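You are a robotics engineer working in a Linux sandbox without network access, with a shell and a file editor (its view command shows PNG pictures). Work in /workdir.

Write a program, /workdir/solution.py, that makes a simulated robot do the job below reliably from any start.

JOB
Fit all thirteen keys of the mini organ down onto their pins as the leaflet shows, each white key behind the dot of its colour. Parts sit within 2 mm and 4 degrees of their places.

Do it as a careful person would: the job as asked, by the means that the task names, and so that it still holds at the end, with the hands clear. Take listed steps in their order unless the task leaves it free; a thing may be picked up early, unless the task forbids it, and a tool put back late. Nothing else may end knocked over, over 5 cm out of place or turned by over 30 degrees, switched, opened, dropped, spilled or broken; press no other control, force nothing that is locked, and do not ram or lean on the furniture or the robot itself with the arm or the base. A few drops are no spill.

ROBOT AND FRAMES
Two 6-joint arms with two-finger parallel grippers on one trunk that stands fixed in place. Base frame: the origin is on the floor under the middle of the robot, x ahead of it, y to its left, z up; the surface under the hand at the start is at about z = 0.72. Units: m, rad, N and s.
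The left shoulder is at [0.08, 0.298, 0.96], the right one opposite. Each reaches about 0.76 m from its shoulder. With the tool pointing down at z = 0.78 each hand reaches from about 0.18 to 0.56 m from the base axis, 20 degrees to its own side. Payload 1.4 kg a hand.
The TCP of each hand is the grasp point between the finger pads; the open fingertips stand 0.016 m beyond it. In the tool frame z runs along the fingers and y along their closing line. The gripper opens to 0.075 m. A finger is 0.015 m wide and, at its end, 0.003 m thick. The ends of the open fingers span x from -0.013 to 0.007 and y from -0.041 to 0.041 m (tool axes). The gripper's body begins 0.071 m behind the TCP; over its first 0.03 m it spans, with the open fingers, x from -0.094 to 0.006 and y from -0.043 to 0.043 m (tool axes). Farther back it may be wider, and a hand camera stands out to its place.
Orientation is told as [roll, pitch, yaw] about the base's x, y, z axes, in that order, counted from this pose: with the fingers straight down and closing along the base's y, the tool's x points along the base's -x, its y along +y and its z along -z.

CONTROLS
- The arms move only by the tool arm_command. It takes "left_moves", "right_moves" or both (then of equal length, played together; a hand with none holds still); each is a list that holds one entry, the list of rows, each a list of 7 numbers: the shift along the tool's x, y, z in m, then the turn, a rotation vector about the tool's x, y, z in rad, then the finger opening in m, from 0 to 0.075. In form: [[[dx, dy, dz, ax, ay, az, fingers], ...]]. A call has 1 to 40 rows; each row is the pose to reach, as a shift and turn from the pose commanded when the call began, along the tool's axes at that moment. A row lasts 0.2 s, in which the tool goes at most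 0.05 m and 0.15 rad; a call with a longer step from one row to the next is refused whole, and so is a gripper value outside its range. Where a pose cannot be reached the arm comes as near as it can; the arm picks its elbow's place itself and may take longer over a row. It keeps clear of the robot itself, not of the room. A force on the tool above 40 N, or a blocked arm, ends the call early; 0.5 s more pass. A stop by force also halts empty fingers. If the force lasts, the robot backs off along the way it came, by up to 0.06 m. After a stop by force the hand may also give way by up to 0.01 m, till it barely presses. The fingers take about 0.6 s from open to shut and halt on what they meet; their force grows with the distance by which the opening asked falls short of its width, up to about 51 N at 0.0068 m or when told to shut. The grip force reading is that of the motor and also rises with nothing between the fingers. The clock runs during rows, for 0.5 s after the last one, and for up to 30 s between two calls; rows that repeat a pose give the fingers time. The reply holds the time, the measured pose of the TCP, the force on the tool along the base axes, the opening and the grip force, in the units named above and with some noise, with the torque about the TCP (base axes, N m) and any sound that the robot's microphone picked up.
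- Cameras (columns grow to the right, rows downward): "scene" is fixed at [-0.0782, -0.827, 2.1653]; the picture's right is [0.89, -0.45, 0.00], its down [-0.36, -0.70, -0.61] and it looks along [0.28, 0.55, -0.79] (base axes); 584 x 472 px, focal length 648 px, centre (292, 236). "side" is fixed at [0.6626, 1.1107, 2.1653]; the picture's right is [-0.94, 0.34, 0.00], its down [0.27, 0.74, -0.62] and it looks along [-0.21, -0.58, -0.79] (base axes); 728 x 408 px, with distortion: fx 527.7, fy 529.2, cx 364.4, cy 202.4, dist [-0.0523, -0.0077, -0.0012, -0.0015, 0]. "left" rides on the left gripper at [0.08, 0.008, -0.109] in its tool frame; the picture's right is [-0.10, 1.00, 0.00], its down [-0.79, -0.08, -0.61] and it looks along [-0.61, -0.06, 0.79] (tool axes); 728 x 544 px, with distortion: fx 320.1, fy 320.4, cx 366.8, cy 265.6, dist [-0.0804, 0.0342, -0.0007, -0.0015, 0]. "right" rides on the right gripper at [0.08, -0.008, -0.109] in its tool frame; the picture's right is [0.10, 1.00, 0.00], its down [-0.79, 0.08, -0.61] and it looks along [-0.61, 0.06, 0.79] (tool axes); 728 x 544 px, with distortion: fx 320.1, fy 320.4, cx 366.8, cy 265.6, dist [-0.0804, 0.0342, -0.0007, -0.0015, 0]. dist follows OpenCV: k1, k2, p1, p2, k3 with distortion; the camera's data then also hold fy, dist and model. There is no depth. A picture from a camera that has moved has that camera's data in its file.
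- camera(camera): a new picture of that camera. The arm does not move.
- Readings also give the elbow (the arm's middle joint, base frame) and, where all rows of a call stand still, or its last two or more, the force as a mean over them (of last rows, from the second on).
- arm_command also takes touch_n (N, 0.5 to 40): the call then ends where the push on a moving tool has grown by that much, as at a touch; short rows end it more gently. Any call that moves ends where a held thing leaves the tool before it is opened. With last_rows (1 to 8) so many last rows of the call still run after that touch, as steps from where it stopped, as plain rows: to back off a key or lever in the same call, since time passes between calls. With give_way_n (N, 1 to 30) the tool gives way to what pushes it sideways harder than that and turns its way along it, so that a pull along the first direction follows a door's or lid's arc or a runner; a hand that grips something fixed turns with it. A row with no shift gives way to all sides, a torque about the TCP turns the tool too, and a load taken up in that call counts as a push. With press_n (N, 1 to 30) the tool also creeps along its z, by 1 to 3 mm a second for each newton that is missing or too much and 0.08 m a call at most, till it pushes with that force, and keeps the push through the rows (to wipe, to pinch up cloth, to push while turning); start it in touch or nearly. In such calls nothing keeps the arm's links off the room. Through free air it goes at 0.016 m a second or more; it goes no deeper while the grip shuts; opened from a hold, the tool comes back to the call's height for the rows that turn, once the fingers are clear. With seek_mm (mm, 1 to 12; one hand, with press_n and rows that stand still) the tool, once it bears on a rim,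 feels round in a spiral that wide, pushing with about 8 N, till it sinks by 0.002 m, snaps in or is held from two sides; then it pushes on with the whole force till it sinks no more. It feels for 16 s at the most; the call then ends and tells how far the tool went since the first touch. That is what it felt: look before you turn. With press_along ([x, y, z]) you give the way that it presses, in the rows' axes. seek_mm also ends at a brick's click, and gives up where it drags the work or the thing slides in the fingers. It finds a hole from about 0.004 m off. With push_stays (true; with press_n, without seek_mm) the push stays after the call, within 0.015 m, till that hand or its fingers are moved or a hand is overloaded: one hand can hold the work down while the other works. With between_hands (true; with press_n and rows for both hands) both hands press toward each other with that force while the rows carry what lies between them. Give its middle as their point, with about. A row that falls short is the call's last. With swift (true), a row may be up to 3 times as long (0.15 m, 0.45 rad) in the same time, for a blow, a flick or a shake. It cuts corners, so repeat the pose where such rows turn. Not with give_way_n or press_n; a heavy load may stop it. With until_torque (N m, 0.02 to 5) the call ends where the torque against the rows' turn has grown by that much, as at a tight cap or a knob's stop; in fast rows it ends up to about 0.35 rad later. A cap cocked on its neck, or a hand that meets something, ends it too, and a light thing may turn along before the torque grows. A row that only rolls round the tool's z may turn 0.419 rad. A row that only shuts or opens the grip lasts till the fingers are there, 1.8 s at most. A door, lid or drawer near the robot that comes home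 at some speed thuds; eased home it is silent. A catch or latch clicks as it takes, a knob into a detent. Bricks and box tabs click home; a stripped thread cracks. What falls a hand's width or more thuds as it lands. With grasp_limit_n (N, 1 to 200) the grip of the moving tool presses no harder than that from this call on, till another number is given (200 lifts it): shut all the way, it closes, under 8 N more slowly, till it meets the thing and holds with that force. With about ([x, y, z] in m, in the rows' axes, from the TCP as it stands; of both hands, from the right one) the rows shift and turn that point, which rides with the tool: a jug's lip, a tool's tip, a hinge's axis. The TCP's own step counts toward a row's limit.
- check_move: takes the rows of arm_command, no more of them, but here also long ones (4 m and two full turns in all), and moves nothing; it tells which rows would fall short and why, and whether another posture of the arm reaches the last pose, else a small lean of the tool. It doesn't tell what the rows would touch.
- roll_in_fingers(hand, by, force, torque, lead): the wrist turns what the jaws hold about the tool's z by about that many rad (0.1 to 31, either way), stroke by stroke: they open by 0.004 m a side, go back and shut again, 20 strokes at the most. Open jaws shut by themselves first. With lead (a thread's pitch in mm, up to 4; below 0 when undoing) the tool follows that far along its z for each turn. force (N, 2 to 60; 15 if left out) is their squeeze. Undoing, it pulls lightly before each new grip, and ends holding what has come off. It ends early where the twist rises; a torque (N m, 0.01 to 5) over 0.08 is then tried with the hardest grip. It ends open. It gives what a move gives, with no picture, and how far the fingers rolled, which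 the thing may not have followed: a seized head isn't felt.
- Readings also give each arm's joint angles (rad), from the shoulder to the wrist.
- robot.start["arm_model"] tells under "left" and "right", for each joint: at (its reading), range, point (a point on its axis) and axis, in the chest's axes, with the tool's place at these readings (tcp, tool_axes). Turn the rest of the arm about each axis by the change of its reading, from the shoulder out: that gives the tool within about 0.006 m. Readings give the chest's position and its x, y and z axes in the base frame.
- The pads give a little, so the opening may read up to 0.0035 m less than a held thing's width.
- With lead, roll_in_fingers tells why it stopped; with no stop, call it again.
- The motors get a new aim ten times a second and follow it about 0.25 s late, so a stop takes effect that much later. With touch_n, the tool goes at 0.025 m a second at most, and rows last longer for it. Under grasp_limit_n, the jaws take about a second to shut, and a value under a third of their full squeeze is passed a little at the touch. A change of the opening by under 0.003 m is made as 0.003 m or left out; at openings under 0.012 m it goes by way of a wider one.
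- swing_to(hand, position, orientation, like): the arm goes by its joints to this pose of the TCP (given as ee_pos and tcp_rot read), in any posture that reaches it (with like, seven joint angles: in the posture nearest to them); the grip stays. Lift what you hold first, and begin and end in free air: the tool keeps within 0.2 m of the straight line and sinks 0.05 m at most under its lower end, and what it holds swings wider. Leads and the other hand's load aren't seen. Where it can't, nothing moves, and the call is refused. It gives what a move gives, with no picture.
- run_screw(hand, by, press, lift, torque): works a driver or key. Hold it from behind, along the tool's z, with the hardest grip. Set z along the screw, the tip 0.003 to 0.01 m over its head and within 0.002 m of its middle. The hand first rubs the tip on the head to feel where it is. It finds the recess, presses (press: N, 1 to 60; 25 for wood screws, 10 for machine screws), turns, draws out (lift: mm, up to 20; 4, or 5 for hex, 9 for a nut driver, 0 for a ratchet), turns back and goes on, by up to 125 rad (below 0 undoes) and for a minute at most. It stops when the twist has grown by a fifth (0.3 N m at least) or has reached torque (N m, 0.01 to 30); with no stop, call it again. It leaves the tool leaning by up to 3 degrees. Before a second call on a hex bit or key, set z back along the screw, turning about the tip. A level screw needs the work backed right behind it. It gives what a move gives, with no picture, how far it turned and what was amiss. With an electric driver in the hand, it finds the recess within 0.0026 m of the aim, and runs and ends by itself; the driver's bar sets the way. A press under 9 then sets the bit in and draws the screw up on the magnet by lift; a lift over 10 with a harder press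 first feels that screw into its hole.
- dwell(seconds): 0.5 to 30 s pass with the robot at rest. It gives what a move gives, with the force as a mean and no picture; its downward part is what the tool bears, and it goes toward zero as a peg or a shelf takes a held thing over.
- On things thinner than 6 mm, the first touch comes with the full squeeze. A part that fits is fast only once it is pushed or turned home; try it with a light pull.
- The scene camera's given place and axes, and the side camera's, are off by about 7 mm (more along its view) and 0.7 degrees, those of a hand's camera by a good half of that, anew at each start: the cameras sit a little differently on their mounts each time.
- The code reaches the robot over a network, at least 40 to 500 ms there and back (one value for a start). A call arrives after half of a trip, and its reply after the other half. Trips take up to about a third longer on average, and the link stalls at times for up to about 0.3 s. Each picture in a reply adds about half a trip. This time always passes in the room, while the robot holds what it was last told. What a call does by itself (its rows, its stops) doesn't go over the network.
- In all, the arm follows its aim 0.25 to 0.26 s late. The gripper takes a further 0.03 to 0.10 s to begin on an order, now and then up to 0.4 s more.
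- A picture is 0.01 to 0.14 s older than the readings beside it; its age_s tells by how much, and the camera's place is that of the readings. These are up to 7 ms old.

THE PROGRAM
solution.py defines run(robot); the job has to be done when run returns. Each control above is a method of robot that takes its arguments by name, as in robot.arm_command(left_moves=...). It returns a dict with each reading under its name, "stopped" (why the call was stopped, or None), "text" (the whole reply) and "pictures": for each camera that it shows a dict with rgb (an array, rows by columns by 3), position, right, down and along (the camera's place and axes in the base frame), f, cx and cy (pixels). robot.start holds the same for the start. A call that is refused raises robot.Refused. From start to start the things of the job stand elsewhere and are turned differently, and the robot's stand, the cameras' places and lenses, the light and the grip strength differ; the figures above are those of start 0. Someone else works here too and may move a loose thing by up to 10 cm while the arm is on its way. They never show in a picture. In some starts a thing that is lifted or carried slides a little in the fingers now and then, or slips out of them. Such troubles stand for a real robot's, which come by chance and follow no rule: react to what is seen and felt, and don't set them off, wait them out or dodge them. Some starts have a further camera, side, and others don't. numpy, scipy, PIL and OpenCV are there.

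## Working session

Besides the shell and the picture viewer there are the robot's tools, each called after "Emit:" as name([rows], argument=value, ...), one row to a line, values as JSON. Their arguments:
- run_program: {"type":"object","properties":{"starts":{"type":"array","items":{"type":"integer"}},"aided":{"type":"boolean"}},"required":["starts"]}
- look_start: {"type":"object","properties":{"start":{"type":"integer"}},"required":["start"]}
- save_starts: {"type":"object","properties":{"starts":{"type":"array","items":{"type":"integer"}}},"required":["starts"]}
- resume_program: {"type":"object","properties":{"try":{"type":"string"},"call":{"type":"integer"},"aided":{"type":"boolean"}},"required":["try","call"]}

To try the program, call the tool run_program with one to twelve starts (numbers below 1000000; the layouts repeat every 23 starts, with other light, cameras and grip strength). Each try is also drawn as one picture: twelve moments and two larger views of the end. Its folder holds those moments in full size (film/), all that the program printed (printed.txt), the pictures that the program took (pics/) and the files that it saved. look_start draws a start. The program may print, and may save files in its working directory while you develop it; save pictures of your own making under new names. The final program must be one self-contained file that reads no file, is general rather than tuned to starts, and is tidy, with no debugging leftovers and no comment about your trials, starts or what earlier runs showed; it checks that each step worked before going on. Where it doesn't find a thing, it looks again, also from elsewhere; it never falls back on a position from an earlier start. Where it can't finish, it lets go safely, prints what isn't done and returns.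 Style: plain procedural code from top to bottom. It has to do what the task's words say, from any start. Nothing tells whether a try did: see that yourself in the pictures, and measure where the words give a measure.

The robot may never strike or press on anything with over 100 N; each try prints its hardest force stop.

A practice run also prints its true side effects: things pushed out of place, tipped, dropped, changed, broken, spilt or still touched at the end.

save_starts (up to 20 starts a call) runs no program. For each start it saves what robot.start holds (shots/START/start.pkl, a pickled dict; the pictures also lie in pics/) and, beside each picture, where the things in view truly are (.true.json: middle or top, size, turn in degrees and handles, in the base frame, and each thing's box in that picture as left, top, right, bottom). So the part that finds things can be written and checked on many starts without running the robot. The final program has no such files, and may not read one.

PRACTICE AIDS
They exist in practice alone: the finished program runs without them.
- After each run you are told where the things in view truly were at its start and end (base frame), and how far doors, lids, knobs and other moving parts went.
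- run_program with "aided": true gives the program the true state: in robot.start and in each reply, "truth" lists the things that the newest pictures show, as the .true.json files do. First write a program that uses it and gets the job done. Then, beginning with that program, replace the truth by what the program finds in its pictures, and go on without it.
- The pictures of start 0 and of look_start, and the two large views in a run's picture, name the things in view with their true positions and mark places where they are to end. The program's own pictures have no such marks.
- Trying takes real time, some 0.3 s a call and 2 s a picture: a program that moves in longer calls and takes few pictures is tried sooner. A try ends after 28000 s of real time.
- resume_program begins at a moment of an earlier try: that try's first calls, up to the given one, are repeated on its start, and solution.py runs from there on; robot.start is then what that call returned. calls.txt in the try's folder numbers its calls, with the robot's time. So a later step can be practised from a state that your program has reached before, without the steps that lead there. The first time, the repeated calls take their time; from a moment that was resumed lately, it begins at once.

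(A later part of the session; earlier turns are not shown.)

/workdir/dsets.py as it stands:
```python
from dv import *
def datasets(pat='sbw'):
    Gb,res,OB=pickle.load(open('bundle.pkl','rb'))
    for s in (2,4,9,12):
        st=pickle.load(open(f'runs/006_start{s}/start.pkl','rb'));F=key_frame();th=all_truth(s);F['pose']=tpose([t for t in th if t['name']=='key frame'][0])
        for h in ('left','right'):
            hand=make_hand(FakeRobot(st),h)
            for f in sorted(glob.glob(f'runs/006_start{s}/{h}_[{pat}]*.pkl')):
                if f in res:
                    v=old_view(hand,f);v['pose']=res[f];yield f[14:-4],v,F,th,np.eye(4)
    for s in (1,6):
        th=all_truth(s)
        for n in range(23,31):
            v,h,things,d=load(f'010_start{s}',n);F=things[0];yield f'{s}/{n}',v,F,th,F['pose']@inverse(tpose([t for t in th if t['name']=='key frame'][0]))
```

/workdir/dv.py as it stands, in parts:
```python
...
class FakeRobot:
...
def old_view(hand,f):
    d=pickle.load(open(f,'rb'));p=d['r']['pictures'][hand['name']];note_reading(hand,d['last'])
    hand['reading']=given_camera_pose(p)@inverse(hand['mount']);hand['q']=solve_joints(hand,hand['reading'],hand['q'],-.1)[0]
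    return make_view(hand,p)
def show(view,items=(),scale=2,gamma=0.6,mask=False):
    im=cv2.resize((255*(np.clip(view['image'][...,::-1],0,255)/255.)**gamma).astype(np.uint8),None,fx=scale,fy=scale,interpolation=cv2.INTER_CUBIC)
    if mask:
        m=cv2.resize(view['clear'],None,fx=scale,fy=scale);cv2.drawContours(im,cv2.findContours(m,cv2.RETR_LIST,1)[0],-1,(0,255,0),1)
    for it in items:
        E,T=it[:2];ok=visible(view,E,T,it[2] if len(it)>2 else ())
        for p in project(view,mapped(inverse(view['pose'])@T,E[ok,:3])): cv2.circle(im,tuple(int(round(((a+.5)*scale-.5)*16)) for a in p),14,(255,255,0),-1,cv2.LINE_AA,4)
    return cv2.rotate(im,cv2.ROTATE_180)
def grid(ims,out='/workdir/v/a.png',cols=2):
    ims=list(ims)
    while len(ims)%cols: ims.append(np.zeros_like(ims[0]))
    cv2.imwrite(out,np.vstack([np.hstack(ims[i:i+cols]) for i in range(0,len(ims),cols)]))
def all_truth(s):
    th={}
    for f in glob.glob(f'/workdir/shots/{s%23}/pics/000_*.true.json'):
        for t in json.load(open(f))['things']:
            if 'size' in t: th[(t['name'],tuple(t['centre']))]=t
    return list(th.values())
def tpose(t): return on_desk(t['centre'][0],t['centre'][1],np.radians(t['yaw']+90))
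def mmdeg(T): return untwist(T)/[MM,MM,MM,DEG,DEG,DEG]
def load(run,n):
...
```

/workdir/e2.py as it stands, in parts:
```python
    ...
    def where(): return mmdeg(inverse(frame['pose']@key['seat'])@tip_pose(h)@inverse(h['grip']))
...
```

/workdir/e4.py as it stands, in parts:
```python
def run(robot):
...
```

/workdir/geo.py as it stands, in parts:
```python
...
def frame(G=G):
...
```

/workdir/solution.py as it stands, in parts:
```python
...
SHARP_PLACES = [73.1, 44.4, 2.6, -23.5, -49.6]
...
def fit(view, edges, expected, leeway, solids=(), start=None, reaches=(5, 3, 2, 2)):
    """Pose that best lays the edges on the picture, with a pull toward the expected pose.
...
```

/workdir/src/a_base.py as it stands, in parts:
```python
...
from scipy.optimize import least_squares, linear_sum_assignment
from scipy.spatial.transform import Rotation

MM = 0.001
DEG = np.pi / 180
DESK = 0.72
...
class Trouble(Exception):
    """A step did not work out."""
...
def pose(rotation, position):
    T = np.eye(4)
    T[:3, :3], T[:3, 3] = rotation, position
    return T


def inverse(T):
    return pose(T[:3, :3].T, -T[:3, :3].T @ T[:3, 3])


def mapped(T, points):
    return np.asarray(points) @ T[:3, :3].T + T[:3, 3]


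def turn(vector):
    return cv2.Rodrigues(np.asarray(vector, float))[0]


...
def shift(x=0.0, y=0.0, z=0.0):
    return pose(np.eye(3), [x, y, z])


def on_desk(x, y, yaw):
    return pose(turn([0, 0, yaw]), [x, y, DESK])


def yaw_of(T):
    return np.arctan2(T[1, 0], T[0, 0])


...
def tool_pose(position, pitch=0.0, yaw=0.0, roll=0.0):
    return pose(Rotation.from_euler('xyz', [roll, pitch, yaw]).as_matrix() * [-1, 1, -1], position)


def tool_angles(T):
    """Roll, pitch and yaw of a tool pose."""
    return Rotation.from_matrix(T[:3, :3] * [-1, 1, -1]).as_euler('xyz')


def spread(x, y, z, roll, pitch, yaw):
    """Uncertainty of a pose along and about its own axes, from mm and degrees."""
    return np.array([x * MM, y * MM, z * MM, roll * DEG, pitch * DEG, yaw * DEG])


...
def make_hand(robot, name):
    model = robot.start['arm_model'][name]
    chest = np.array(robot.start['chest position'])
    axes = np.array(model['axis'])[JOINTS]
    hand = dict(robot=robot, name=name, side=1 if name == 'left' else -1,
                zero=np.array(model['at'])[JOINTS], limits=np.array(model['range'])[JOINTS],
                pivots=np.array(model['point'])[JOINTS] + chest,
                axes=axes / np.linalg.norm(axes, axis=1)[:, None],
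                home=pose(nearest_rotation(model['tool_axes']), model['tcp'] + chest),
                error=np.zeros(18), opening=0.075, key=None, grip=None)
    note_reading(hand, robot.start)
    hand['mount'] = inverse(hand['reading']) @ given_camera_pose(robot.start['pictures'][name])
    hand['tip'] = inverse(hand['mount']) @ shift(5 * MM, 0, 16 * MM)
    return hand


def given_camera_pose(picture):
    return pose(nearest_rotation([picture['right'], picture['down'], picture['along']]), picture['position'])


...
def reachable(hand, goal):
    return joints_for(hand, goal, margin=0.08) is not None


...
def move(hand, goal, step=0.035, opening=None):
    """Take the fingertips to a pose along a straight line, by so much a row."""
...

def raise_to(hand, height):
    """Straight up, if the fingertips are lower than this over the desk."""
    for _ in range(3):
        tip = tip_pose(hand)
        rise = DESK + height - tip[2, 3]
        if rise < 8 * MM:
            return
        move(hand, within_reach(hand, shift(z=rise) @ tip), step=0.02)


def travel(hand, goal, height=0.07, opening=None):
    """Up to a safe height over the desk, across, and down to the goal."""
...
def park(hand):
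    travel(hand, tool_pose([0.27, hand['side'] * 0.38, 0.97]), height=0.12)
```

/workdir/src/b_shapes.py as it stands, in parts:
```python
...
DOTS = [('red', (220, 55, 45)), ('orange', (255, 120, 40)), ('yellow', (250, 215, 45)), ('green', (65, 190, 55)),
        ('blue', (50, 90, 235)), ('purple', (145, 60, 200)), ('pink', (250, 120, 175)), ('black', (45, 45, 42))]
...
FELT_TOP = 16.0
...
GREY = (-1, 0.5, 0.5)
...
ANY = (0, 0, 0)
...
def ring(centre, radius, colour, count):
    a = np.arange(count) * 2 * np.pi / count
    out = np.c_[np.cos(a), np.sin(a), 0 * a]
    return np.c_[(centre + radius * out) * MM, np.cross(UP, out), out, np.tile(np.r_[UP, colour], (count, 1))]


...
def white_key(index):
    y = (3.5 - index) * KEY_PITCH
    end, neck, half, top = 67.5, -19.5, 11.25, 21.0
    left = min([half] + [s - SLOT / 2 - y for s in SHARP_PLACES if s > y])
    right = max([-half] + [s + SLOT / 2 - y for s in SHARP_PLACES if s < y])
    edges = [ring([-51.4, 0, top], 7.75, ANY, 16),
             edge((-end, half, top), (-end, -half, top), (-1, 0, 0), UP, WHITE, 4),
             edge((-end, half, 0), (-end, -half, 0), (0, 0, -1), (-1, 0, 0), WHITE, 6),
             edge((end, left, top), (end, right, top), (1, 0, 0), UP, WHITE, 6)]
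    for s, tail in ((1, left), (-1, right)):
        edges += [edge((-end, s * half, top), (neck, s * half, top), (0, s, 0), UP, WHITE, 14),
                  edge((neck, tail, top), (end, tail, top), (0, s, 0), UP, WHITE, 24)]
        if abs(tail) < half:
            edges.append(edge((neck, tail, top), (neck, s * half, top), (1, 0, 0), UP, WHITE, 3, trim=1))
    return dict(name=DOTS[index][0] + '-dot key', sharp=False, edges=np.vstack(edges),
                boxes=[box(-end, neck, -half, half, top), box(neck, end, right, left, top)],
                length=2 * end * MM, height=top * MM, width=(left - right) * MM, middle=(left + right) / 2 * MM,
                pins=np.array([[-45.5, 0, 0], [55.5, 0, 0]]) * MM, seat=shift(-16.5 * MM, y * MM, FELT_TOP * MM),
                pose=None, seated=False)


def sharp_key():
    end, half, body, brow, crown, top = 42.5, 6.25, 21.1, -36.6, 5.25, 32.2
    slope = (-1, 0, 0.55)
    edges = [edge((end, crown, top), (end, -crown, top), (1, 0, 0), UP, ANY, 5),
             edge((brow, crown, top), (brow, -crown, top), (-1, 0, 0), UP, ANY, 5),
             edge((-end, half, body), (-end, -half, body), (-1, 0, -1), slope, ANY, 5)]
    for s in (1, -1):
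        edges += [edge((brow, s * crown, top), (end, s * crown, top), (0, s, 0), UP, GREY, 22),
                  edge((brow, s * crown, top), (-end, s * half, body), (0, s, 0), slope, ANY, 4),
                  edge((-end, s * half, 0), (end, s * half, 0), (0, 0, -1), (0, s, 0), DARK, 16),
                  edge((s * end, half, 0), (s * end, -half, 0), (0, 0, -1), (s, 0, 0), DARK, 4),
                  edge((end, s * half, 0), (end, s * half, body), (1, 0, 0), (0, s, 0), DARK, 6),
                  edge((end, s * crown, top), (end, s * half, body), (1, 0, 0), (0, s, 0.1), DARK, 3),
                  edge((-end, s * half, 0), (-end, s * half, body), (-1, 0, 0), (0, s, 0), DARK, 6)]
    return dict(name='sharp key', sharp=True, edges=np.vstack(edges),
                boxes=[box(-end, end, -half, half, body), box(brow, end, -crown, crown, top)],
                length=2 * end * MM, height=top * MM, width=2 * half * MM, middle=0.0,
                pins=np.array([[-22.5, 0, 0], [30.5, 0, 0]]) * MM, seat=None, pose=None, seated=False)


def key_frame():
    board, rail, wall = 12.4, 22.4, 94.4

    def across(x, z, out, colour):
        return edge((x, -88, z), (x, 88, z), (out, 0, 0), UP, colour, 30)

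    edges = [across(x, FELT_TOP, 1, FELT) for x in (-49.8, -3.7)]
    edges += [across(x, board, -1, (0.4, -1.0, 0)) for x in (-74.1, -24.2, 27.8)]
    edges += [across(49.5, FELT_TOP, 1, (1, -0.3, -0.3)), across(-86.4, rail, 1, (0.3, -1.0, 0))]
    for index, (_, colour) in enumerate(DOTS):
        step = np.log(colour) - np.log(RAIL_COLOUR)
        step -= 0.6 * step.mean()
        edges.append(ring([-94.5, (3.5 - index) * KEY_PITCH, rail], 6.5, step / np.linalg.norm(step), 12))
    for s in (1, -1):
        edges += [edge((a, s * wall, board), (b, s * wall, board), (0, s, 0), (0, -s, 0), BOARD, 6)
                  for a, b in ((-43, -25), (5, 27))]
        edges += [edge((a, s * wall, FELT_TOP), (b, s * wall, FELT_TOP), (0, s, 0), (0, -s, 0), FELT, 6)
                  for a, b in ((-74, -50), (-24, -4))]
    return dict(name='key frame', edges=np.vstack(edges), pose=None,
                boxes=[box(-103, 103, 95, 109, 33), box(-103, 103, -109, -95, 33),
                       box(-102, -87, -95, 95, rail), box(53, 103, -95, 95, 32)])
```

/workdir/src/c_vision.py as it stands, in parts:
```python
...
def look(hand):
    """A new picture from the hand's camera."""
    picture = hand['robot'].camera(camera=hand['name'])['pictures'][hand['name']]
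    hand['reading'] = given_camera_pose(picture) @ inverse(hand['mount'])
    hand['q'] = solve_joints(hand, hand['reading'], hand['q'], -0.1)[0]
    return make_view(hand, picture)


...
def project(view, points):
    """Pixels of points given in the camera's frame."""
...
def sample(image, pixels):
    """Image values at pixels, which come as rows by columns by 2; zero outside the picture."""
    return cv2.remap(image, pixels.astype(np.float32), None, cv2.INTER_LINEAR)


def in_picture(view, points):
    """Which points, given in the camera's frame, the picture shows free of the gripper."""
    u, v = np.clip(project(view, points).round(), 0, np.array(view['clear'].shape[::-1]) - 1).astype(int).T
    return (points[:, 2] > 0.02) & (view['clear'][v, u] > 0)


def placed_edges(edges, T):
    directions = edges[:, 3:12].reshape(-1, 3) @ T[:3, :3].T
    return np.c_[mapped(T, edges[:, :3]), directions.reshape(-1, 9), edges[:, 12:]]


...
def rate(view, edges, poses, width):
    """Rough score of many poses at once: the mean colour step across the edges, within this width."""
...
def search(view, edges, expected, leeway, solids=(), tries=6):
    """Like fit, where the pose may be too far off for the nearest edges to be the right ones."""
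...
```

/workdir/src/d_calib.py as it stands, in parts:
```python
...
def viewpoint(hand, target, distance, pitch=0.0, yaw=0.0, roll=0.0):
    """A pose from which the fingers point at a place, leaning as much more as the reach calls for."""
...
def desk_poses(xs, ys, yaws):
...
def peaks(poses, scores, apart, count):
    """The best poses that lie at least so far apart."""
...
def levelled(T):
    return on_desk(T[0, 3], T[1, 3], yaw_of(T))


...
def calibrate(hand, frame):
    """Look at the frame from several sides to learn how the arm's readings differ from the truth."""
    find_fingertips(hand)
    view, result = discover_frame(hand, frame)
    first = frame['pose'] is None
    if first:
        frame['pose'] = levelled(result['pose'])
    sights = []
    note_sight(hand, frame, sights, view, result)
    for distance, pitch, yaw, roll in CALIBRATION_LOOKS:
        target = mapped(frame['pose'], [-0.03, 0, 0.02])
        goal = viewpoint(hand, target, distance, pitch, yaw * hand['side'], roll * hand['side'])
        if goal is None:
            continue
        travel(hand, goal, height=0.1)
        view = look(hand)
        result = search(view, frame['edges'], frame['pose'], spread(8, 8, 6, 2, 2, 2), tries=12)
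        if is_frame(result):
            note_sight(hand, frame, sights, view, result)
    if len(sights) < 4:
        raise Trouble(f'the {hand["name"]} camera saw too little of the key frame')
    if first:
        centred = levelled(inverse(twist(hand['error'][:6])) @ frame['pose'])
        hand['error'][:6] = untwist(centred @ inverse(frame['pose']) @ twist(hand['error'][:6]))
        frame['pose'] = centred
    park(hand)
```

```bash
cd /workdir && python3 - <<'E'
s=open('src/a_base.py').read()
s=s.replace("error=np.zeros(18), opening=0.075, key=None, grip=None)","error=np.zeros(18), opening=0.075, key=None, grip=None, parked=False, partner=None)")
s=s.replace('''    raise_to(hand, height)
    rise = max(0.0, DESK + height - goal[2, 3])''','''    if not hand['partner']['parked']:
        park(hand['partner'])
    hand['parked'] = False
    raise_to(hand, height)
    rise = max(0.0, DESK + height - goal[2, 3])''')
s=s.replace('''    travel(hand, tool_pose([0.27, hand['side'] * 0.38, 0.97]), height=0.12)''','''    raise_to(hand, 0.12)
    move(hand, tool_pose([0.27, hand['side'] * 0.38, 0.97]))
    hand['parked'] = True''')
open('src/a_base.py','w').write(s)
s=open('src/b_shapes.py').read()
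s=s.replace("seat=shift(-16.5 * MM, y * MM, FELT_TOP * MM),\n                pose=None, seated=False)","seat=shift(-16.5 * MM, y * MM, FELT_TOP * MM),\n                index=index, pose=None, score=0.0, last_place=None, seated=False)")
s=s.replace("seat=None, pose=None, seated=False)","seat=None,\n                pose=None, score=0.0, last_place=None, seated=False)")
s=s.replace("edges=np.vstack(edges), pose=None,\n","edges=np.vstack(edges), pose=None, key_ends=[],\n")
open('src/b_shapes.py','w').write(s)
s=open('src/d_calib.py').read()
s=s.replace("        frame['pose'] = centred\n    park(hand)\n","        frame['pose'] = centred\n")
open('src/d_calib.py','w').write(s)
E
cat > src/e_survey.py <<'E'


# ---------------------------------------------------------------- finding the keys

LYING = spread(4, 4, 1.5, 0.5, 0.4, 5)
WHITE_KEYS = [white_key(index) for index in range(len(DOTS))]
SHARP_KEY = sharp_key()
# Places to look at, ahead of and beside the frame's middle, and how far off the fingers stay.
SURVEY_LOOKS = [(-0.17, 0.07, 0.11), (0.05, 0.24, 0.17), (-0.15, 0.25, 0.16)]
FURTHER_LOOKS = [(-0.17, 0.01, 0.10), (-0.17, 0.15, 0.11), (-0.05, 0.2, 0.12), (-0.13, 0.35, 0.13), (0.05, 0.35, 0.13),
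                 (0.14, 0.2, 0.15), (-0.24, 0.25, 0.13), (-0.24, 0.08, 0.13)]
NEARBY_LOOKS = [(0.03, 0.0, 0.19), (0.03, 0.07, 0.12), (0.03, -0.07, 0.12), (0.11, 0.0, 0.13), (-0.05, 0.0, 0.13)]


def others(things, key):
    return [thing for thing in things if thing is not key]


def loose(keys):
    return [key for key in keys if not key['seated']]


def turned_round(T):
    return T @ pose(turn([0, 0, np.pi]), [0, 0, 0])


def spine(key, T, count=15):
    """Points along the middle of a key; T may be many poses."""
    along = np.linspace(-0.5, 0.5, count)[:, None] * key['length']
    return T[..., None, :2, 3] + along * T[..., None, :2, 0]


def distances(these, those):
    """From each of these points to the nearest of those."""
    return np.linalg.norm(these[..., None, :] - those, axis=-1).min(-1)


def colour_at(view, T, places):
    """Median colour at places on a thing, given in mm; not a number where the picture shows none of them."""
    points = mapped(inverse(view['pose']) @ T, np.array(places) * MM)
    points = points[in_picture(view, points)]
    if len(points) < len(places) / 3:
        return np.full(3, np.nan)
    return np.median(sample(view['image'], project(view, points)[None])[0], axis=0) + 1


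def dot_misfits(view, T):
    """How far the dot of the white key at this pose is from each of the eight colours."""
    dot = colour_at(view, T, ring([-51.4, 0, 21], 5.6, ANY, 12)[:, :3] / MM)
    white = colour_at(view, T, [(x, y, 21) for x in (-63, -40) for y in (-7, 7)])
    colours = np.array([colour for _, colour in DOTS]) / 245
    # Overexposure brightens a dot against its key, and blur makes it paler.
    looks = [pale + (1 - pale) * np.minimum(gain * colours, 256 / white)
             for gain in (1, 1.15, 1.3, 1.5)[:4 if white.max() > 230 else 2] for pale in (0, 0.1, 0.2, 0.3)]
    return np.linalg.norm(looks - dot / white, axis=2).min(0)


def looks_black(view, T):
    """Whether the top of a sharp at this pose is dark, and greyer than the desk around it."""
    top = np.log([colour_at(view, T, [(x + d, 0, 32.2) for d in (-4, 0, 4)]) for x in (-28, -12, 4, 20, 35)])
    top = top[~np.isnan(top[:, 0])] - np.log(colour_at(view, T, ring([0, 0, 0], 62, ANY, 40)[:, :3] / MM))
    return len(top) >= 3 and 0.03 < np.sort(top @ GREY)[1] < 0.65 and top.mean(1).max() < 0.85


def open_desk(view, frame, yaws):
    """Poses on the desk around the frame that the camera is near to and has in its picture."""
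    x, y = frame['pose'][:2, 3]
    poses = desk_poses(np.arange(x - 0.38, x + 0.3, 4 * MM), np.arange(y - 0.5, y + 0.5, 4 * MM), [0.0])
    points = mapped(inverse(view['pose']), poses[:, :3, 3] + [0, 0, 0.02])
    keep = (np.linalg.norm(points, axis=1) < 0.45) & in_picture(view, points)
    keep &= np.abs(mapped(inverse(frame['pose']), poses[:, :3, 3])).max(1) > 0.105
    return (poses[keep, None] @ desk_poses([0.0], [0.0], yaws) @ shift(z=-DESK)).reshape(-1, 4, 4)


def note_sighting(keys, key, view, T, quality):
    """Take this as where the key lies, unless a better sighting speaks against it."""
    score = 1 + quality - np.linalg.norm(T[:3, 3] - view['pose'][:3, 3])
    rivals = [other for other in loose(keys) if other['pose'] is not None
              and distances(spine(key, T), spine(other, other['pose'], 40)).min() < 9 * MM]
    if key['sharp']:
        spare = [other for other in rivals if other['sharp']] or [other for other in loose(keys) if other['sharp']]
        key = min(spare, key=lambda other: other['score'])
    if all(score > other['score'] for other in rivals + [key]):
        for other in rivals:
            other.update(pose=None, score=0.0)
        key.update(pose=T, score=score)


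def note_white_key(view, T, keys):
    """Tell by its dot and its outline which white key lies at this pose."""
    misfits, sightings = dot_misfits(view, T), []
    for key in loose(keys[:len(DOTS)]):
        if misfits[key['index']] < min(0.3, misfits.min() + 0.15):
            result = search(view, key['edges'], levelled(T), LYING / [2, 2, 1, 1, 1, 2], tries=1)
            if result['support'] > 0.7 and result['count'] > 55:
                sightings.append((result['support'] - misfits[key['index']], key, result['pose']))
    if sightings:
        quality, key, T = max(sightings, key=lambda sighting: sighting[0])
        note_sighting(keys, key, view, T, quality)


def spot_white_keys(view, frame, keys):
    edges = WHITE_KEYS[1]['edges']
    head, to_head = edges[edges[:, 0] < -19 * MM], shift(-45 * MM)
    poses = open_desk(view, frame, np.arange(0, 360, 12) * DEG)
    for T in peaks(poses, rate(view, placed_edges(head[::3], inverse(to_head)), poses, 3.5 * MM), 0.015, 24):
        result = search(view, head, T @ inverse(to_head), LYING, tries=1)
        if result['support'] > 0.6:
            note_white_key(view, result['pose'], keys)


def fit_sharp(view, T, leeway, solids, tries):
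    """A sharp's fit, whichever way round suits the picture better."""
    first = search(view, SHARP_KEY['edges'], T, leeway, solids, tries)
    second = fit(view, SHARP_KEY['edges'], turned_round(first['pose']), leeway, solids)
    third = fit(view, SHARP_KEY['edges'], turned_round(second['pose']), leeway, solids)
    return max(first, second, third, key=lambda result: result['count'] * result['support'])


def spot_sharps(view, frame, keys):
    poses = open_desk(view, frame, np.arange(0, 180, 8) * DEG)
    for T in peaks(poses, rate(view, SHARP_KEY['edges'][::3], poses, 3 * MM), 0.012, 30):
        result = fit_sharp(view, T, LYING * [2, 1, 1, 1, 1, 1], (), tries=1)
        if result['support'] > 0.5 and result['count'] > 45 and looks_black(view, result['pose']):
            note_sighting(keys, SHARP_KEY, view, result['pose'], result['support'])


def look_for_keys(hands, frame, keys, place, distance):
    """Look down at a place on the desk with the nearer hand, and note the loose keys that show."""
    hand = min(hands, key=lambda hand: np.linalg.norm(hand['pivots'][0][:2] - place) - 0.06 * (not hand['parked']))
    goal = viewpoint(hand, [*place, DESK], distance, pitch=0.15)
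    if goal is None:
        return
    travel(hand, goal, height=0.1, opening=0.0)
    view = look(hand)
    if loose(keys[:len(DOTS)]):
        spot_white_keys(view, frame, keys)
    if loose(keys[len(DOTS):]):
        spot_sharps(view, frame, keys)
    log('survey', hand['name'], place, ' '.join('%s%.2f' % (key['name'][:3], key['score']) for key in keys if key['pose'] is not None and not key['seated']))


def around_frame(frame, looks):
    return [(frame['pose'][:2, 3] + [x, side * y], distance) for side in (-1, 1) for x, y, distance in looks]


def survey(hands, frame, keys):
    """Find the keys, and with them the part of the desk on which keys may be laid."""
    looks = around_frame(frame, SURVEY_LOOKS) + around_frame(frame, FURTHER_LOOKS[:4])
    for number, (place, distance) in enumerate(looks):
        if number >= 2 * len(SURVEY_LOOKS) and all(key['pose'] is not None for key in keys):
            break
        look_for_keys(hands, frame, keys, place, distance)
    frame['key_ends'] = [end for key in keys if key['pose'] is not None for end in spine(key, key['pose'], 2)]


def lose_sight(key, place):
    key.update(pose=None, score=0.0, last_place=place[:2])


def find_key(hands, frame, keys, key):
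    """Look until the key shows: first around where it was last, then all over the desk."""
    for other in keys:
        other['score'] *= 0.9
    looks = around_frame(frame, SURVEY_LOOKS + FURTHER_LOOKS)
    if key['last_place'] is not None:
        looks = [(key['last_place'] + [x, y], distance) for x, y, distance in NEARBY_LOOKS] + looks
    for place, distance in looks:
        look_for_keys(hands, frame, keys, place, distance)
        if key['pose'] is not None:
            return
    raise Trouble(f'the {key["name"]} is nowhere to be seen')
E
cat > t16.py <<'E'
from dsets import *
import time,itertools
log=lambda *a:None
for s,g in itertools.groupby(datasets('sw'),lambda d:d[0].split('/')[0]):
    keys=[white_key(i) for i in range(8)]+[sharp_key() for i in range(5)];t=time.time();n=0
    for name,v,F,th,X in g:
        spot_white_keys(v,F,keys);spot_sharps(v,F,keys);n+=1
    print(s,'%.1fs/view'%((time.time()-t)/n))
    for k in keys:
        if k['pose'] is None: print('   ',k['name'],'MISSING');continue
        e=min((mmdeg(inverse(X@tpose(t))@k['pose']) for t in th if t['name']==k['name']),key=lambda e:np.abs(e[:2]).sum())
        print('   ',k['name'],'%.2f'%k['score'],e)
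E
python3 t16.py
```

```text
2 2.3s/view
    red-dot key 1.74 [-0.23 -0.44  0.8  -0.01  0.06  0.04]
    orange-dot key 1.68 [-0.28 -0.14  0.37  0.06  0.12  0.04]
    yellow-dot key 1.76 [-0.24 -0.06  0.22 -0.04  0.04  0.  ]
    green-dot key 1.65 [-0.41  0.03  0.27 -0.18  0.22  0.46]
    blue-dot key 1.72 [-0.35  0.01  0.44 -0.04  0.13 -0.09]
    purple-dot key 1.74 [-0.16 -0.09  0.33 -0.07  0.04 -0.45]
    pink-dot key 1.54 [-0.35  0.07  0.45  0.16  0.   -0.18]
    black-dot key 1.72 [-0.39  0.81  0.5  -0.07  0.07 -0.36]
    sharp key 1.53 [-0.1  -0.48  0.35 -0.03  0.08  0.  ]
    sharp key 1.41 [-0.63 -0.78 -0.27 -0.06 -0.07 -0.23]
    sharp key 1.52 [0.05 0.04 0.37 0.05 0.11 0.09]
    sharp key 1.61 [-0.23 -0.11  0.27 -0.04  0.1  -0.15]
    sharp key 1.43 [ 0.43 -0.6  -0.56  0.39  0.19  0.59]
4 2.5s/view
    red-dot key 1.73 [-0.11 -0.1   0.02  0.    0.21  0.13]
    orange-dot key 1.66 [-0.42 -0.29  0.71  0.02  0.17  0.17]
    yellow-dot key 1.77 [-0.13 -0.16  0.27 -0.02  0.16  0.1 ]
    green-dot key 1.69 [-0.46  0.2   0.93 -0.03  0.2  -0.31]
    blue-dot key 1.69 [-0.05  0.45  0.75  0.03  0.15  0.2 ]
    purple-dot key 1.67 [ 0.02 -0.04  0.08  0.01  0.15  0.25]
    pink-dot key 1.70 [-0.28  0.02  0.57  0.13  0.14 -0.39]
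    black-dot key 1.68 [-0.47  0.51  0.26 -0.1   0.21 -0.09]
    sharp key 1.51 [ 0.35 -0.18 -0.2   0.11  0.07 -0.46]
    sharp key 1.55 [ 0.07 -0.13 -0.58 -0.53 -0.02 -0.05]
    sharp key 1.50 [-0.1   1.93  0.84  0.37  0.07 -0.34]
    sharp key 1.49 [-0.37 -0.71 -0.14 -0.36  0.06 -0.24]
    sharp key 1.73 [ 0.06  0.88  0.91  0.56 -0.16 -0.45]
9 2.5s/view
    red-dot key 1.69 [-0.07 -0.22  0.55  0.05  0.04  0.36]
    orange-dot key 1.76 [-0.05  0.26  0.3  -0.06  0.14  0.36]
    yellow-dot key 1.75 [ 0.06  0.01  0.36 -0.02  0.24 -0.25]
    green-dot key 1.73 [-0.24 -0.01  0.43 -0.03  0.13 -0.25]
    blue-dot key 1.68 [-0.47 -0.53  0.53 -0.06  0.08 -0.5 ]
    purple-dot key 1.73 [-0.36 -0.26  0.56 -0.03  0.21  0.24]
    pink-dot key 1.78 [-0.53 -0.    0.5  -0.02  0.17 -0.18]
    black-dot key 1.70 [-0.01  0.24  1.25 -0.1   0.39 -0.21]
    sharp key 1.55 [ 0.2  -0.3   0.63 -0.3  -0.14  0.2 ]
    sharp key 1.48 [-0.18 -0.69  0.94 -0.67 -0.11  0.27]
    sharp key 1.43 [ 0.07 -1.22 -0.31 -1.28  0.05  0.46]
    sharp key 1.69 [-0.44 -0.58  0.21 -0.68  0.34  0.1 ]
    sharp key 1.57 [-0.16  0.24  0.05  0.04  0.01  0.71]
12 2.3s/view
    red-dot key 1.65 [ 1.01  0.76  1.22  0.02  0.33 -0.34]
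    orange-dot key 1.66 [ 0.54 -0.07  0.    0.02  0.02  0.19]
    yellow-dot key 1.69 [-0.24  0.31  0.67 -0.07  0.    0.09]
    green-dot key 1.72 [-0.13 -0.16  0.38  0.01  0.08  0.25]
    blue-dot key 1.61 [-0.08  0.42  0.22 -0.03  0.    0.43]
    purple-dot key 1.65 [-0.41 -0.35  0.99  0.01  0.06 -0.37]
    pink-dot key 1.70 [-0.33  0.09  0.63 -0.01  0.14  0.03]
    black-dot key 1.51 [-0.27  0.05  0.13 -0.02  0.07 -0.01]
    sharp key 1.54 [ 0.08 -0.3  -0.14  0.02 -0.06 -0.03]
    sharp key 1.47 [-0.13  0.43  0.26  0.79  0.04  0.02]
    sharp key 1.62 [-0.57  0.51  0.79  0.2   0.19  0.47]
    sharp key 1.74 [-0.02 -0.25 -0.5  -0.62  0.04  0.08]
    sharp key 1.68 [-0.08  0.48 -0.08 -0.15 -0.04  0.21]
1 2.9s/view
    red-dot key 1.63 [-3.89  3.73  0.37  0.    0.04 -0.09]
    orange-dot key 1.58 [ 1.42 -2.64 -0.41 -0.11 -0.06  0.25]
    yellow-dot key 1.56 [-0.16  3.2   0.32 -0.02  0.03  0.63]
    green-dot key 1.62 [-2.05 -1.96  0.15 -0.12  0.11 -0.12]
    blue-dot key 1.63 [-1.56 -2.02 -0.52 -0.04  0.17  0.46]
    purple-dot key 1.54 [-2.46  4.14 -0.69  0.01  0.36  0.16]
    pink-dot key 1.59 [ 2.25 -2.42  0.61 -0.01 -0.04 -0.11]
    black-dot key 1.69 [-4.6   1.69  0.11  0.07  0.12  0.04]
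    sharp key 1.58 [-0.79 -2.33 -1.44 -1.21 -0.21 -0.83]
    sharp key 1.53 [-1.33 -2.43 -0.79 -0.74  0.13 -0.44]
    sharp key 1.49 [-1.72 -1.99 -1.   -0.24 -0.08  0.2 ]
    sharp key 1.29 [-1.26 -2.23 -1.62 -0.01 -0.07 -0.34]
    sharp key 1.63 [-0.95  2.51 -0.73  0.19 -0.19 -0.46]
6 2.7s/view
    red-dot key 1.60 [-1.72  1.83  0.43  0.04  0.15  0.45]
    orange-dot key 1.65 [ 0.85 -3.79  0.03 -0.01  0.07  0.42]
    yellow-dot key 1.62 [ 2.78  3.61  0.69 -0.23  0.05  0.13]
    green-dot key 1.59 [-3.49 -2.18 -0.1  -0.09  0.23  0.62]
    blue-dot key 1.63 [-1.54 -0.34 -0.47 -0.07  0.19 -0.36]
    purple-dot key 1.63 [ 1.77  3.7   1.16 -0.02  0.03  0.2 ]
    pink-dot key 1.63 [ 1.53 -3.91  0.42 -0.04  0.01 -0.11]
    black-dot key 1.63 [-1.89  1.34  1.19  0.07  0.12  0.47]
    sharp key 1.62 [-3.47 -1.93 -0.35 -0.25  0.05 -0.57]
    sharp key 1.62 [-3.29 -2.5  -0.66 -0.69 -0.05  0.28]
    sharp key 1.63 [-3.35 -1.92 -0.56 -0.17  0.14  0.34]
    sharp key 1.63 [-1.48 -0.62 -0.4   0.27  0.08  0.28]
    sharp key 1.54 [-2.08 -2.08 -1.39 -0.44 -0.01  0.11]
```

```bash
cd /workdir
git init -q . 2>/dev/null; printf 'runs\nshots\nv\npics\nstart0\n*.pkl\n__pycache__\n' > .gitignore
git rm -q --cached src/f_work.py 2>/dev/null; mv src/f_work.py old_f_work.py
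cat > src/f_plan.py <<'E'


# ---------------------------------------------------------------- choosing a hand, a grip and a place

PAD_WIDTH = 14 * MM
# How far the tool may lean to gain reach, and what lean is as bad as laying a key down in between.
LEANS = np.arange(0, 0.71, 0.05)
DETOUR = 0.3


def grip_for(key, lean, backwards=False):
    """Pose of the fingertips, in the key's frame, that holds it by the top of its sides."""
    x, depth = (-4 * MM, 8 * MM) if key['sharp'] else (-11 * MM, 5.5 * MM)
    return tool_pose([x + PAD_WIDTH * backwards, key['middle'], key['height'] - depth], -lean, np.pi * backwards)


def least_lean(hand, key, poses, backwards=False):
    """The least lean with which the hand can hold the key at, and over, all these poses."""
    for lean in LEANS:
        grip = grip_for(key, lean, backwards)
        if all(reachable(hand, shift(z=height) @ T @ grip) for T in poses for height in (0, 0.05)):
            return lean
    return np.inf


def rough_lean(hand, poses, backwards=False):
    """An estimate of that lean for each of many poses."""
    arm = poses[..., :2, 3] - hand['pivots'][0][:2]
    distance = np.linalg.norm(arm, axis=-1)
    facing = (poses[..., :2, 0] * arm).sum(-1) / distance * (-1 if backwards else 1)
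    lean = np.maximum(distance - 0.465, 0) / (0.22 * np.maximum(facing, 0.01))
    return np.where((facing > -0.25) & (distance > 0.17) & (lean < LEANS[-1]), lean, np.inf)


def free_spots(key, frame, keys):
    """Poses among the other keys at which this one can be laid, and the room that each leaves."""
    corners = mapped(frame['pose'], [[x, y, 0] for x in (-0.1, 0.1) for y in (-0.1, 0.1)])[:, :2]
    area = ConvexHull(np.vstack([corners, *frame['key_ends']]))
    spots = desk_poses(*np.transpose([np.linspace(area.min_bound, area.max_bound, 40)])[:, :, 0], np.arange(0, 360, 15) * DEG)
    ends = spine(key, spots, 2)
    spots = spots[(ends @ area.equations[:, :2].T + area.equations[:, 2]).max((1, 2)) < 0]
    points = spine(key, spots, 9)
    in_frame = (points - frame['pose'][:2, 3]) @ frame['pose'][:2, :2]
    room = (np.abs(in_frame).max(2) - 0.11).min(1) - 12 * MM
    for other in others(loose(keys), key):
        if other['pose'] is not None:
            room = np.minimum(room, distances(points, spine(other, other['pose'], 9)).min(1) - 23 * MM)
    return spots[room > 14 * MM], room[room > 14 * MM]


def spot_costs(hands, key, frame, spots, room):
    """How awkward it is to take the key on from each spot to its seat."""
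    seat = frame['pose'] @ key['seat']
    onward = np.min([np.maximum(rough_lean(hand, spots), rough_lean(hand, seat)) for hand in hands], axis=0)
    return onward + 8 * np.maximum(30 * MM - room, 0) + 0.2 * np.linalg.norm(spots[:, :3, 3] - key['pose'][:3, 3], axis=1)


def plan_move(hands, key, frame, keys):
    """The hand and the grip for a key, and a spot to lay it at first, if it cannot go straight to its seat."""
    seat = frame['pose'] @ key['seat']
    leans = [least_lean(hand, key, [key['pose'], seat]) for hand in hands]
    direct = hands[np.argmin(leans)], grip_for(key, min(leans + [LEANS[-1]])), None
    if min(leans) <= DETOUR:
        return direct
    spots, room = free_spots(key, frame, keys)
    onward = spot_costs(hands, key, frame, spots, room) + DETOUR
    ways = [(hand, backwards) for hand in hands for backwards in (False, True)]
    costs = np.array([onward + 0.4 * np.maximum(rough_lean(hand, spots, backwards), rough_lean(hand, key['pose'], backwards))
                      for hand, backwards in ways])
    for way, spot in np.transpose(np.unravel_index(np.argsort(costs, axis=None)[:40], costs.shape)):
        if costs[way, spot] >= min(leans) + 0.1:
            break
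        hand, backwards = ways[way]
        lean = least_lean(hand, key, [key['pose'], spots[spot]], backwards)
        if np.isfinite(lean) and min(least_lean(other, key, [spots[spot], seat]) for other in hands) < min(leans):
            return hand, grip_for(key, lean, backwards), spots[spot]
    if np.isinf(min(leans)):
        raise Trouble(f'no hand can take the {key["name"]} to its seat')
    return direct
E
sed -i 's/^from scipy.spatial.transform import Rotation/from scipy.spatial import ConvexHull\nfrom scipy.spatial.transform import Rotation/' src/a_base.py
python3 - <<'E'
s=open('/workdir/src/f_plan.py').read()
s=s.replace("spots = desk_poses(*np.transpose([np.linspace(area.min_bound, area.max_bound, 40)])[:, :, 0], np.arange(0, 360, 15) * DEG)","xs, ys = (np.arange(low, high, 0.012) for low, high in zip(area.min_bound, area.max_bound))\n    spots = desk_poses(xs, ys, np.arange(0, 360, 15) * DEG)")
open('/workdir/src/f_plan.py','w').write(s)
E
cat > t17.py <<'E'
from dv import *
import time
for s in range(23):
    st=pickle.load(open(f'shots/{s}/start.pkl','rb'));H=[make_hand(FakeRobot(st),n) for n in('left','right')];th=all_truth(s)
    ft=[t for t in th if t['name']=='key frame'];F=key_frame();F['pose']=tpose(ft[0]) if ft else on_desk(.572,.05,0)
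    keys=[white_key(i) for i in range(8)]
    for k in keys: k['pose']=tpose([t for t in th if t['name']==k['name']][0])
    for y,t in zip(SHARP_PLACES,sorted([t for t in th if t['name']=='sharp key'],key=lambda t:-t['centre'][1])):
        k=sharp_key();k['pose']=tpose(t);k['seat']=shift(8.5*MM,y*MM,.016);keys.append(k)
    F['key_ends']=[e for k in keys for e in spine(k,k['pose'],2)];o='';t=time.time()
    for i,k in enumerate(keys):
        o+=' '+'CDEFGABc12345'[i]+':'
        for n in range(4):
            try: h,g,spot=plan_move(H,k,F,keys)
            except Trouble as e: o+='FAIL';break
            o+='%s%d'%(h['name'][0],round(-100*tool_angles(g)[1]))
            if spot is None: break
            k['pose']=spot;o+='>(%d,%d,%d)'%(100*(spot[0,3]-F['pose'][0,3]),100*(spot[1,3]-F['pose'][1,3]),yaw_of(spot)/DEG)
        k['seated']=True
    print(s,'%.0fs'%(time.time()-t),o)
E
python3 t17.py
```

```text
0 2s  C:l0 D:l25 E:l0 F:r0>(-14,-24,-165)l0 G:l0 A:l5 B:r15 c:l0 1:l0 2:l0 3:l0 4:l0 5:l0
1 2s  C:l0 D:r45 E:l0 F:r30 G:l15 A:l5 B:r5 c:l15 1:l0 2:l0 3:l5 4:l15 5:r20
2 3s  C:l0 D:l70 E:l0 F:l35 G:l5 A:l10 B:r40 c:l20 1:l10 2:l10 3:l15 4:l20 5:l25
3 4s  C:l0>(-4,28,75)l5 D:r45 E:l20 F:r30 G:r25 A:l35 B:r10 c:r25 1:l20 2:l30 3:l40 4:r35 5:r25
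4 4s  C:l0 D:l50 E:l10 F:l35 G:r0>(-17,-21,-45)l10 A:l10 B:r35 c:l20 1:l10 2:l10 3:l15 4:l20 5:l0>(-19,-10,-135)l25
5 3s  C:l15 D:r30 E:l30 F:r15 G:r10 A:l55 B:r10 c:r30 1:l35 2:r35 3:r25 4:r20 5:r20
6 6s  C:l55 D:r65 E:l70 F:r55 G:r50 A:FAIL B:r45 c:r50 1:l70 2:FAIL 3:r65 4:r60 5:r55
7 2s  C:l0 D:l65 E:l0 F:l25 G:l5 A:l10 B:r35 c:l20 1:l10 2:l10 3:l15 4:l20 5:l25
8 1s  C:l0 D:r25 E:l0 F:r10 G:l0 A:l0 B:r0 c:l0 1:l0 2:l0 3:l0 4:l0 5:l0
9 1s  C:l0 D:r5 E:l0 F:FAIL G:l0 A:l0 B:r0 c:l15 1:r25 2:l0 3:l0 4:r0 5:r0
10 6s  C:l20 D:FAIL E:l35 F:r65 G:l45 A:l40 B:r30>(-17,-22,119)r40 c:l55 1:l35 2:l35 3:l45 4:l50 5:l55
11 3s  C:l0 D:r65 E:l15 F:r45 G:l15 A:l20 B:r20 c:l0>(-14,20,75)l35 1:l0>(-19,12,59)l15 2:l20 3:l25 4:l30 5:l40
12 3s  C:FAIL D:r70 E:l0 F:l0 G:l0 A:l0 B:r20 c:l0 1:l0>(-18,14,90)l0 2:l0 3:l0 4:l0 5:l5
13 4s  C:l15 D:r30 E:l30 F:r15 G:r10 A:l55 B:r10>(0,-21,-75)r0 c:r30 1:l35 2:r35 3:r25 4:r20 5:r0>(-21,-12,-59)r20
14 2s  C:l0 D:r25 E:l0 F:r10 G:r5 A:l20 B:r35 c:l35 1:l5 2:l10 3:l20 4:r15 5:r10
15 1s  C:l0 D:r25 E:l0 F:r10 G:r5 A:l20 B:r0>(-4,-22,90)r0 c:r15 1:l5 2:l10 3:l20 4:r15 5:r10
16 6s  C:l15 D:r45>(-2,-13,0)l50 E:l20 F:r30>(-2,-13,0)l50 G:l35 A:l60 B:r55 c:l40 1:l25 2:l30 3:l35 4:l40 5:r0>(-17,-11,-105)l45
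17 3s  C:l0 D:r65 E:l10 F:r45 G:l15 A:l20 B:r20 c:l35 1:l0>(-16,14,-120)l15 2:l20 3:l25 4:l30 5:l40
18 1s  C:l0 D:r25 E:l0 F:r10 G:l0 A:l0 B:r0 c:l0 1:l0>(-19,14,45)l0 2:l0 3:l0 4:l0 5:r0>(-17,-13,-105)l0
19 3s  C:l0 D:r35>(-5,-15,-14)l25 E:l5 F:l45 G:l5 A:l10 B:r35 c:l20 1:l10 2:l10 3:l15 4:l20 5:r0>(-19,-12,-45)l25
20 1s  C:l0 D:r10 E:l10 F:r0 G:r0 A:l35 B:r0 c:r0 1:l15 2:l20 3:r10 4:r5 5:r0
21 3s  C:l0 D:l35 E:l0 F:l0 G:l0 A:l10 B:r0>(-9,-18,-30)l5 c:l0>(-14,22,-90)l10 1:l5 2:l5 3:l10 4:l15 5:l20
22 1s  C:l0 D:l40 E:l0 F:l20 G:l0 A:l0 B:r20 c:l0 1:l0 2:l0 3:l0 4:l0 5:l5
```

```bash
cd /workdir && cat > t18.py <<'E'
from dv import *
ims=[]
for s in (6,9,10,12,16,2):
    st=pickle.load(open(f'shots/{s}/start.pkl','rb'));th=all_truth(s)
    ft=[t for t in th if t['name']=='key frame'];F=tpose(ft[0]) if ft else on_desk(.572,.05,0)
    p=st['pictures']['side' if 'side' in st['pictures'] else 'scene'];C=given_camera_pose(p)
    v=dict(lens=np.array([[p['f'],0,p['cx']],[0,p.get('fy',p['f']),p['cy']],[0,0,1]]),distortion=np.array(p.get('dist',[0]*5),float))
    X,Y=np.meshgrid(F[0,3]+np.arange(.4,-.4,-.0016),F[1,3]+np.arange(.6,-.55,-.0016),indexing='ij')
    im=sample(p['rgb'],project(v,mapped(inverse(C),np.dstack([X,Y,X*0+.725]))))[...,::-1].copy()
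    px=lambda x,y:(int((F[1,3]+.6-y)/.0016),int((F[0,3]+.4-x)/.0016))
    for sy in (.3,-.3):
        for r in (.47,.55): cv2.circle(im,px(.06,sy),int(r/.0016),(255,255,0),1)
    cv2.putText(im,str(s),(5,25),0,1,(0,255,0),2);ims.append(im)
grid(ims)
E
python3 t18.py
```

```text
(no output)
```

View /workdir/v/a.png

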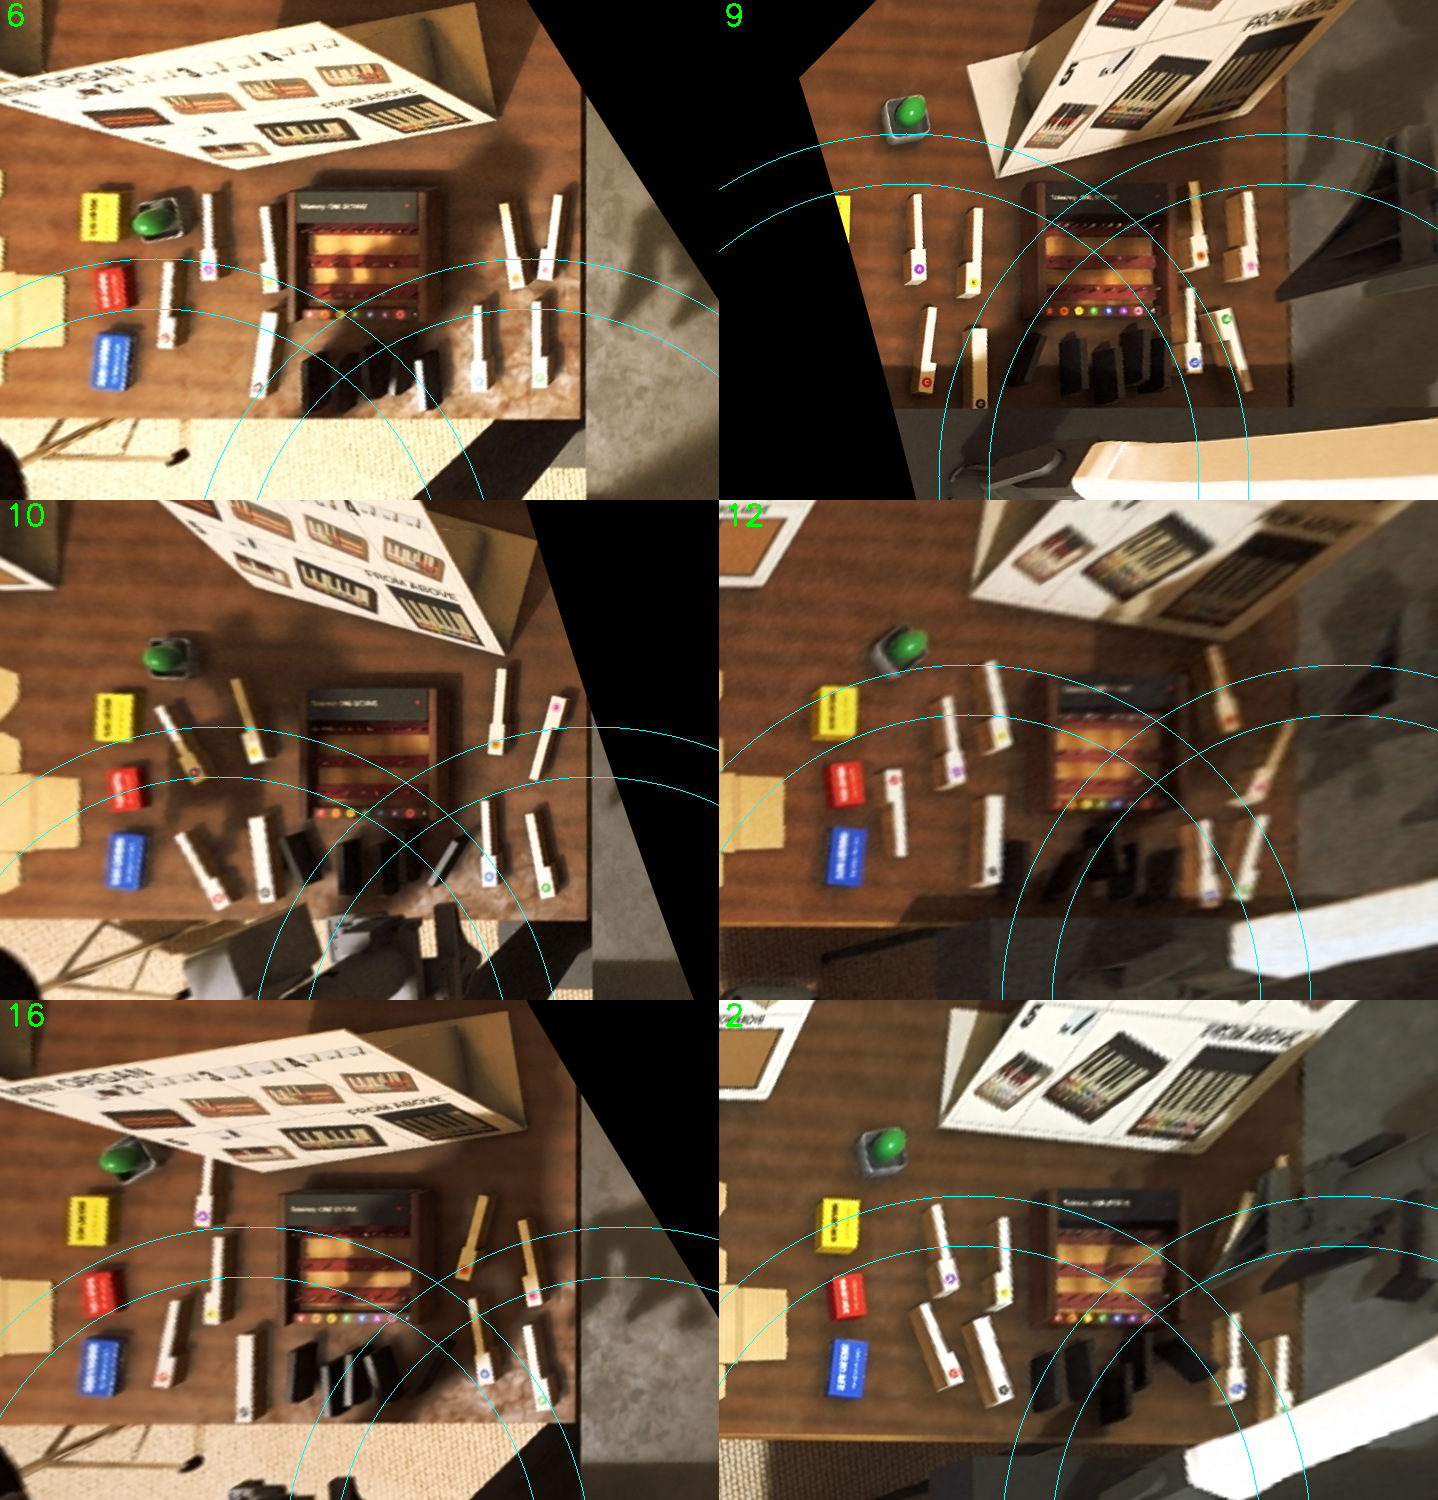

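```bash
cd /workdir && cat > t19.py <<'E'
from dsets import *
import itertools
def bare(view,F):
    X,Y=np.meshgrid(F['pose'][0,3]+np.arange(.3,-.38,-.003),F['pose'][1,3]+np.arange(.5,-.5,-.003),indexing='ij')
    P=mapped(inverse(view['pose']),np.dstack([X,Y,X*0+DESK]))
    seen=in_picture(view,P.reshape(-1,3)).reshape(X.shape)&(np.linalg.norm(P,axis=2)<.45)
    L=np.log(sample(cv2.GaussianBlur(view['image'],(0,0),1.2),project(view,P))+4)
    c=np.dstack([L[...,0]-L[...,1],L[...,1]-L[...,2],L.mean(2)])
    core=seen&(np.abs(X-F['pose'][0,3]+.06)<.18)&(np.abs(Y-F['pose'][1,3])<.32)&(np.maximum(np.abs(X-F['pose'][0,3]),np.abs(Y-F['pose'][1,3]))>.12)
    d=c-np.median(c[core],0)
    return seen,seen&(d[...,0]>-.11)&(d[...,0]<.2)&(d[...,1]>-.2)&(d[...,1]<.3)&(d[...,2]>-1)&(d[...,2]<.6),np.exp(L)
ims=[]
for s,g in itertools.groupby(datasets('sw'),lambda d:d[0].split('/')[0]):
    R=[bare(v,F) for name,v,F,th,X in g]
    seen=sum(r[0].astype(int) for r in R);ok=sum(r[1].astype(int) for r in R);im=sum(r[2]*r[0][...,None] for r in R)/np.maximum(seen,1)[...,None]
    im=(255*(im[...,::-1]/260)**.6).astype(np.uint8);m=im.copy();m[ok>0]=(0,120,0);m[(ok>0)&(ok>=.5*seen)]=(0,220,0)
    ims+=[im,m]
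grid(ims,cols=4)
E
python3 t19.py
```

```text
(no output)
```

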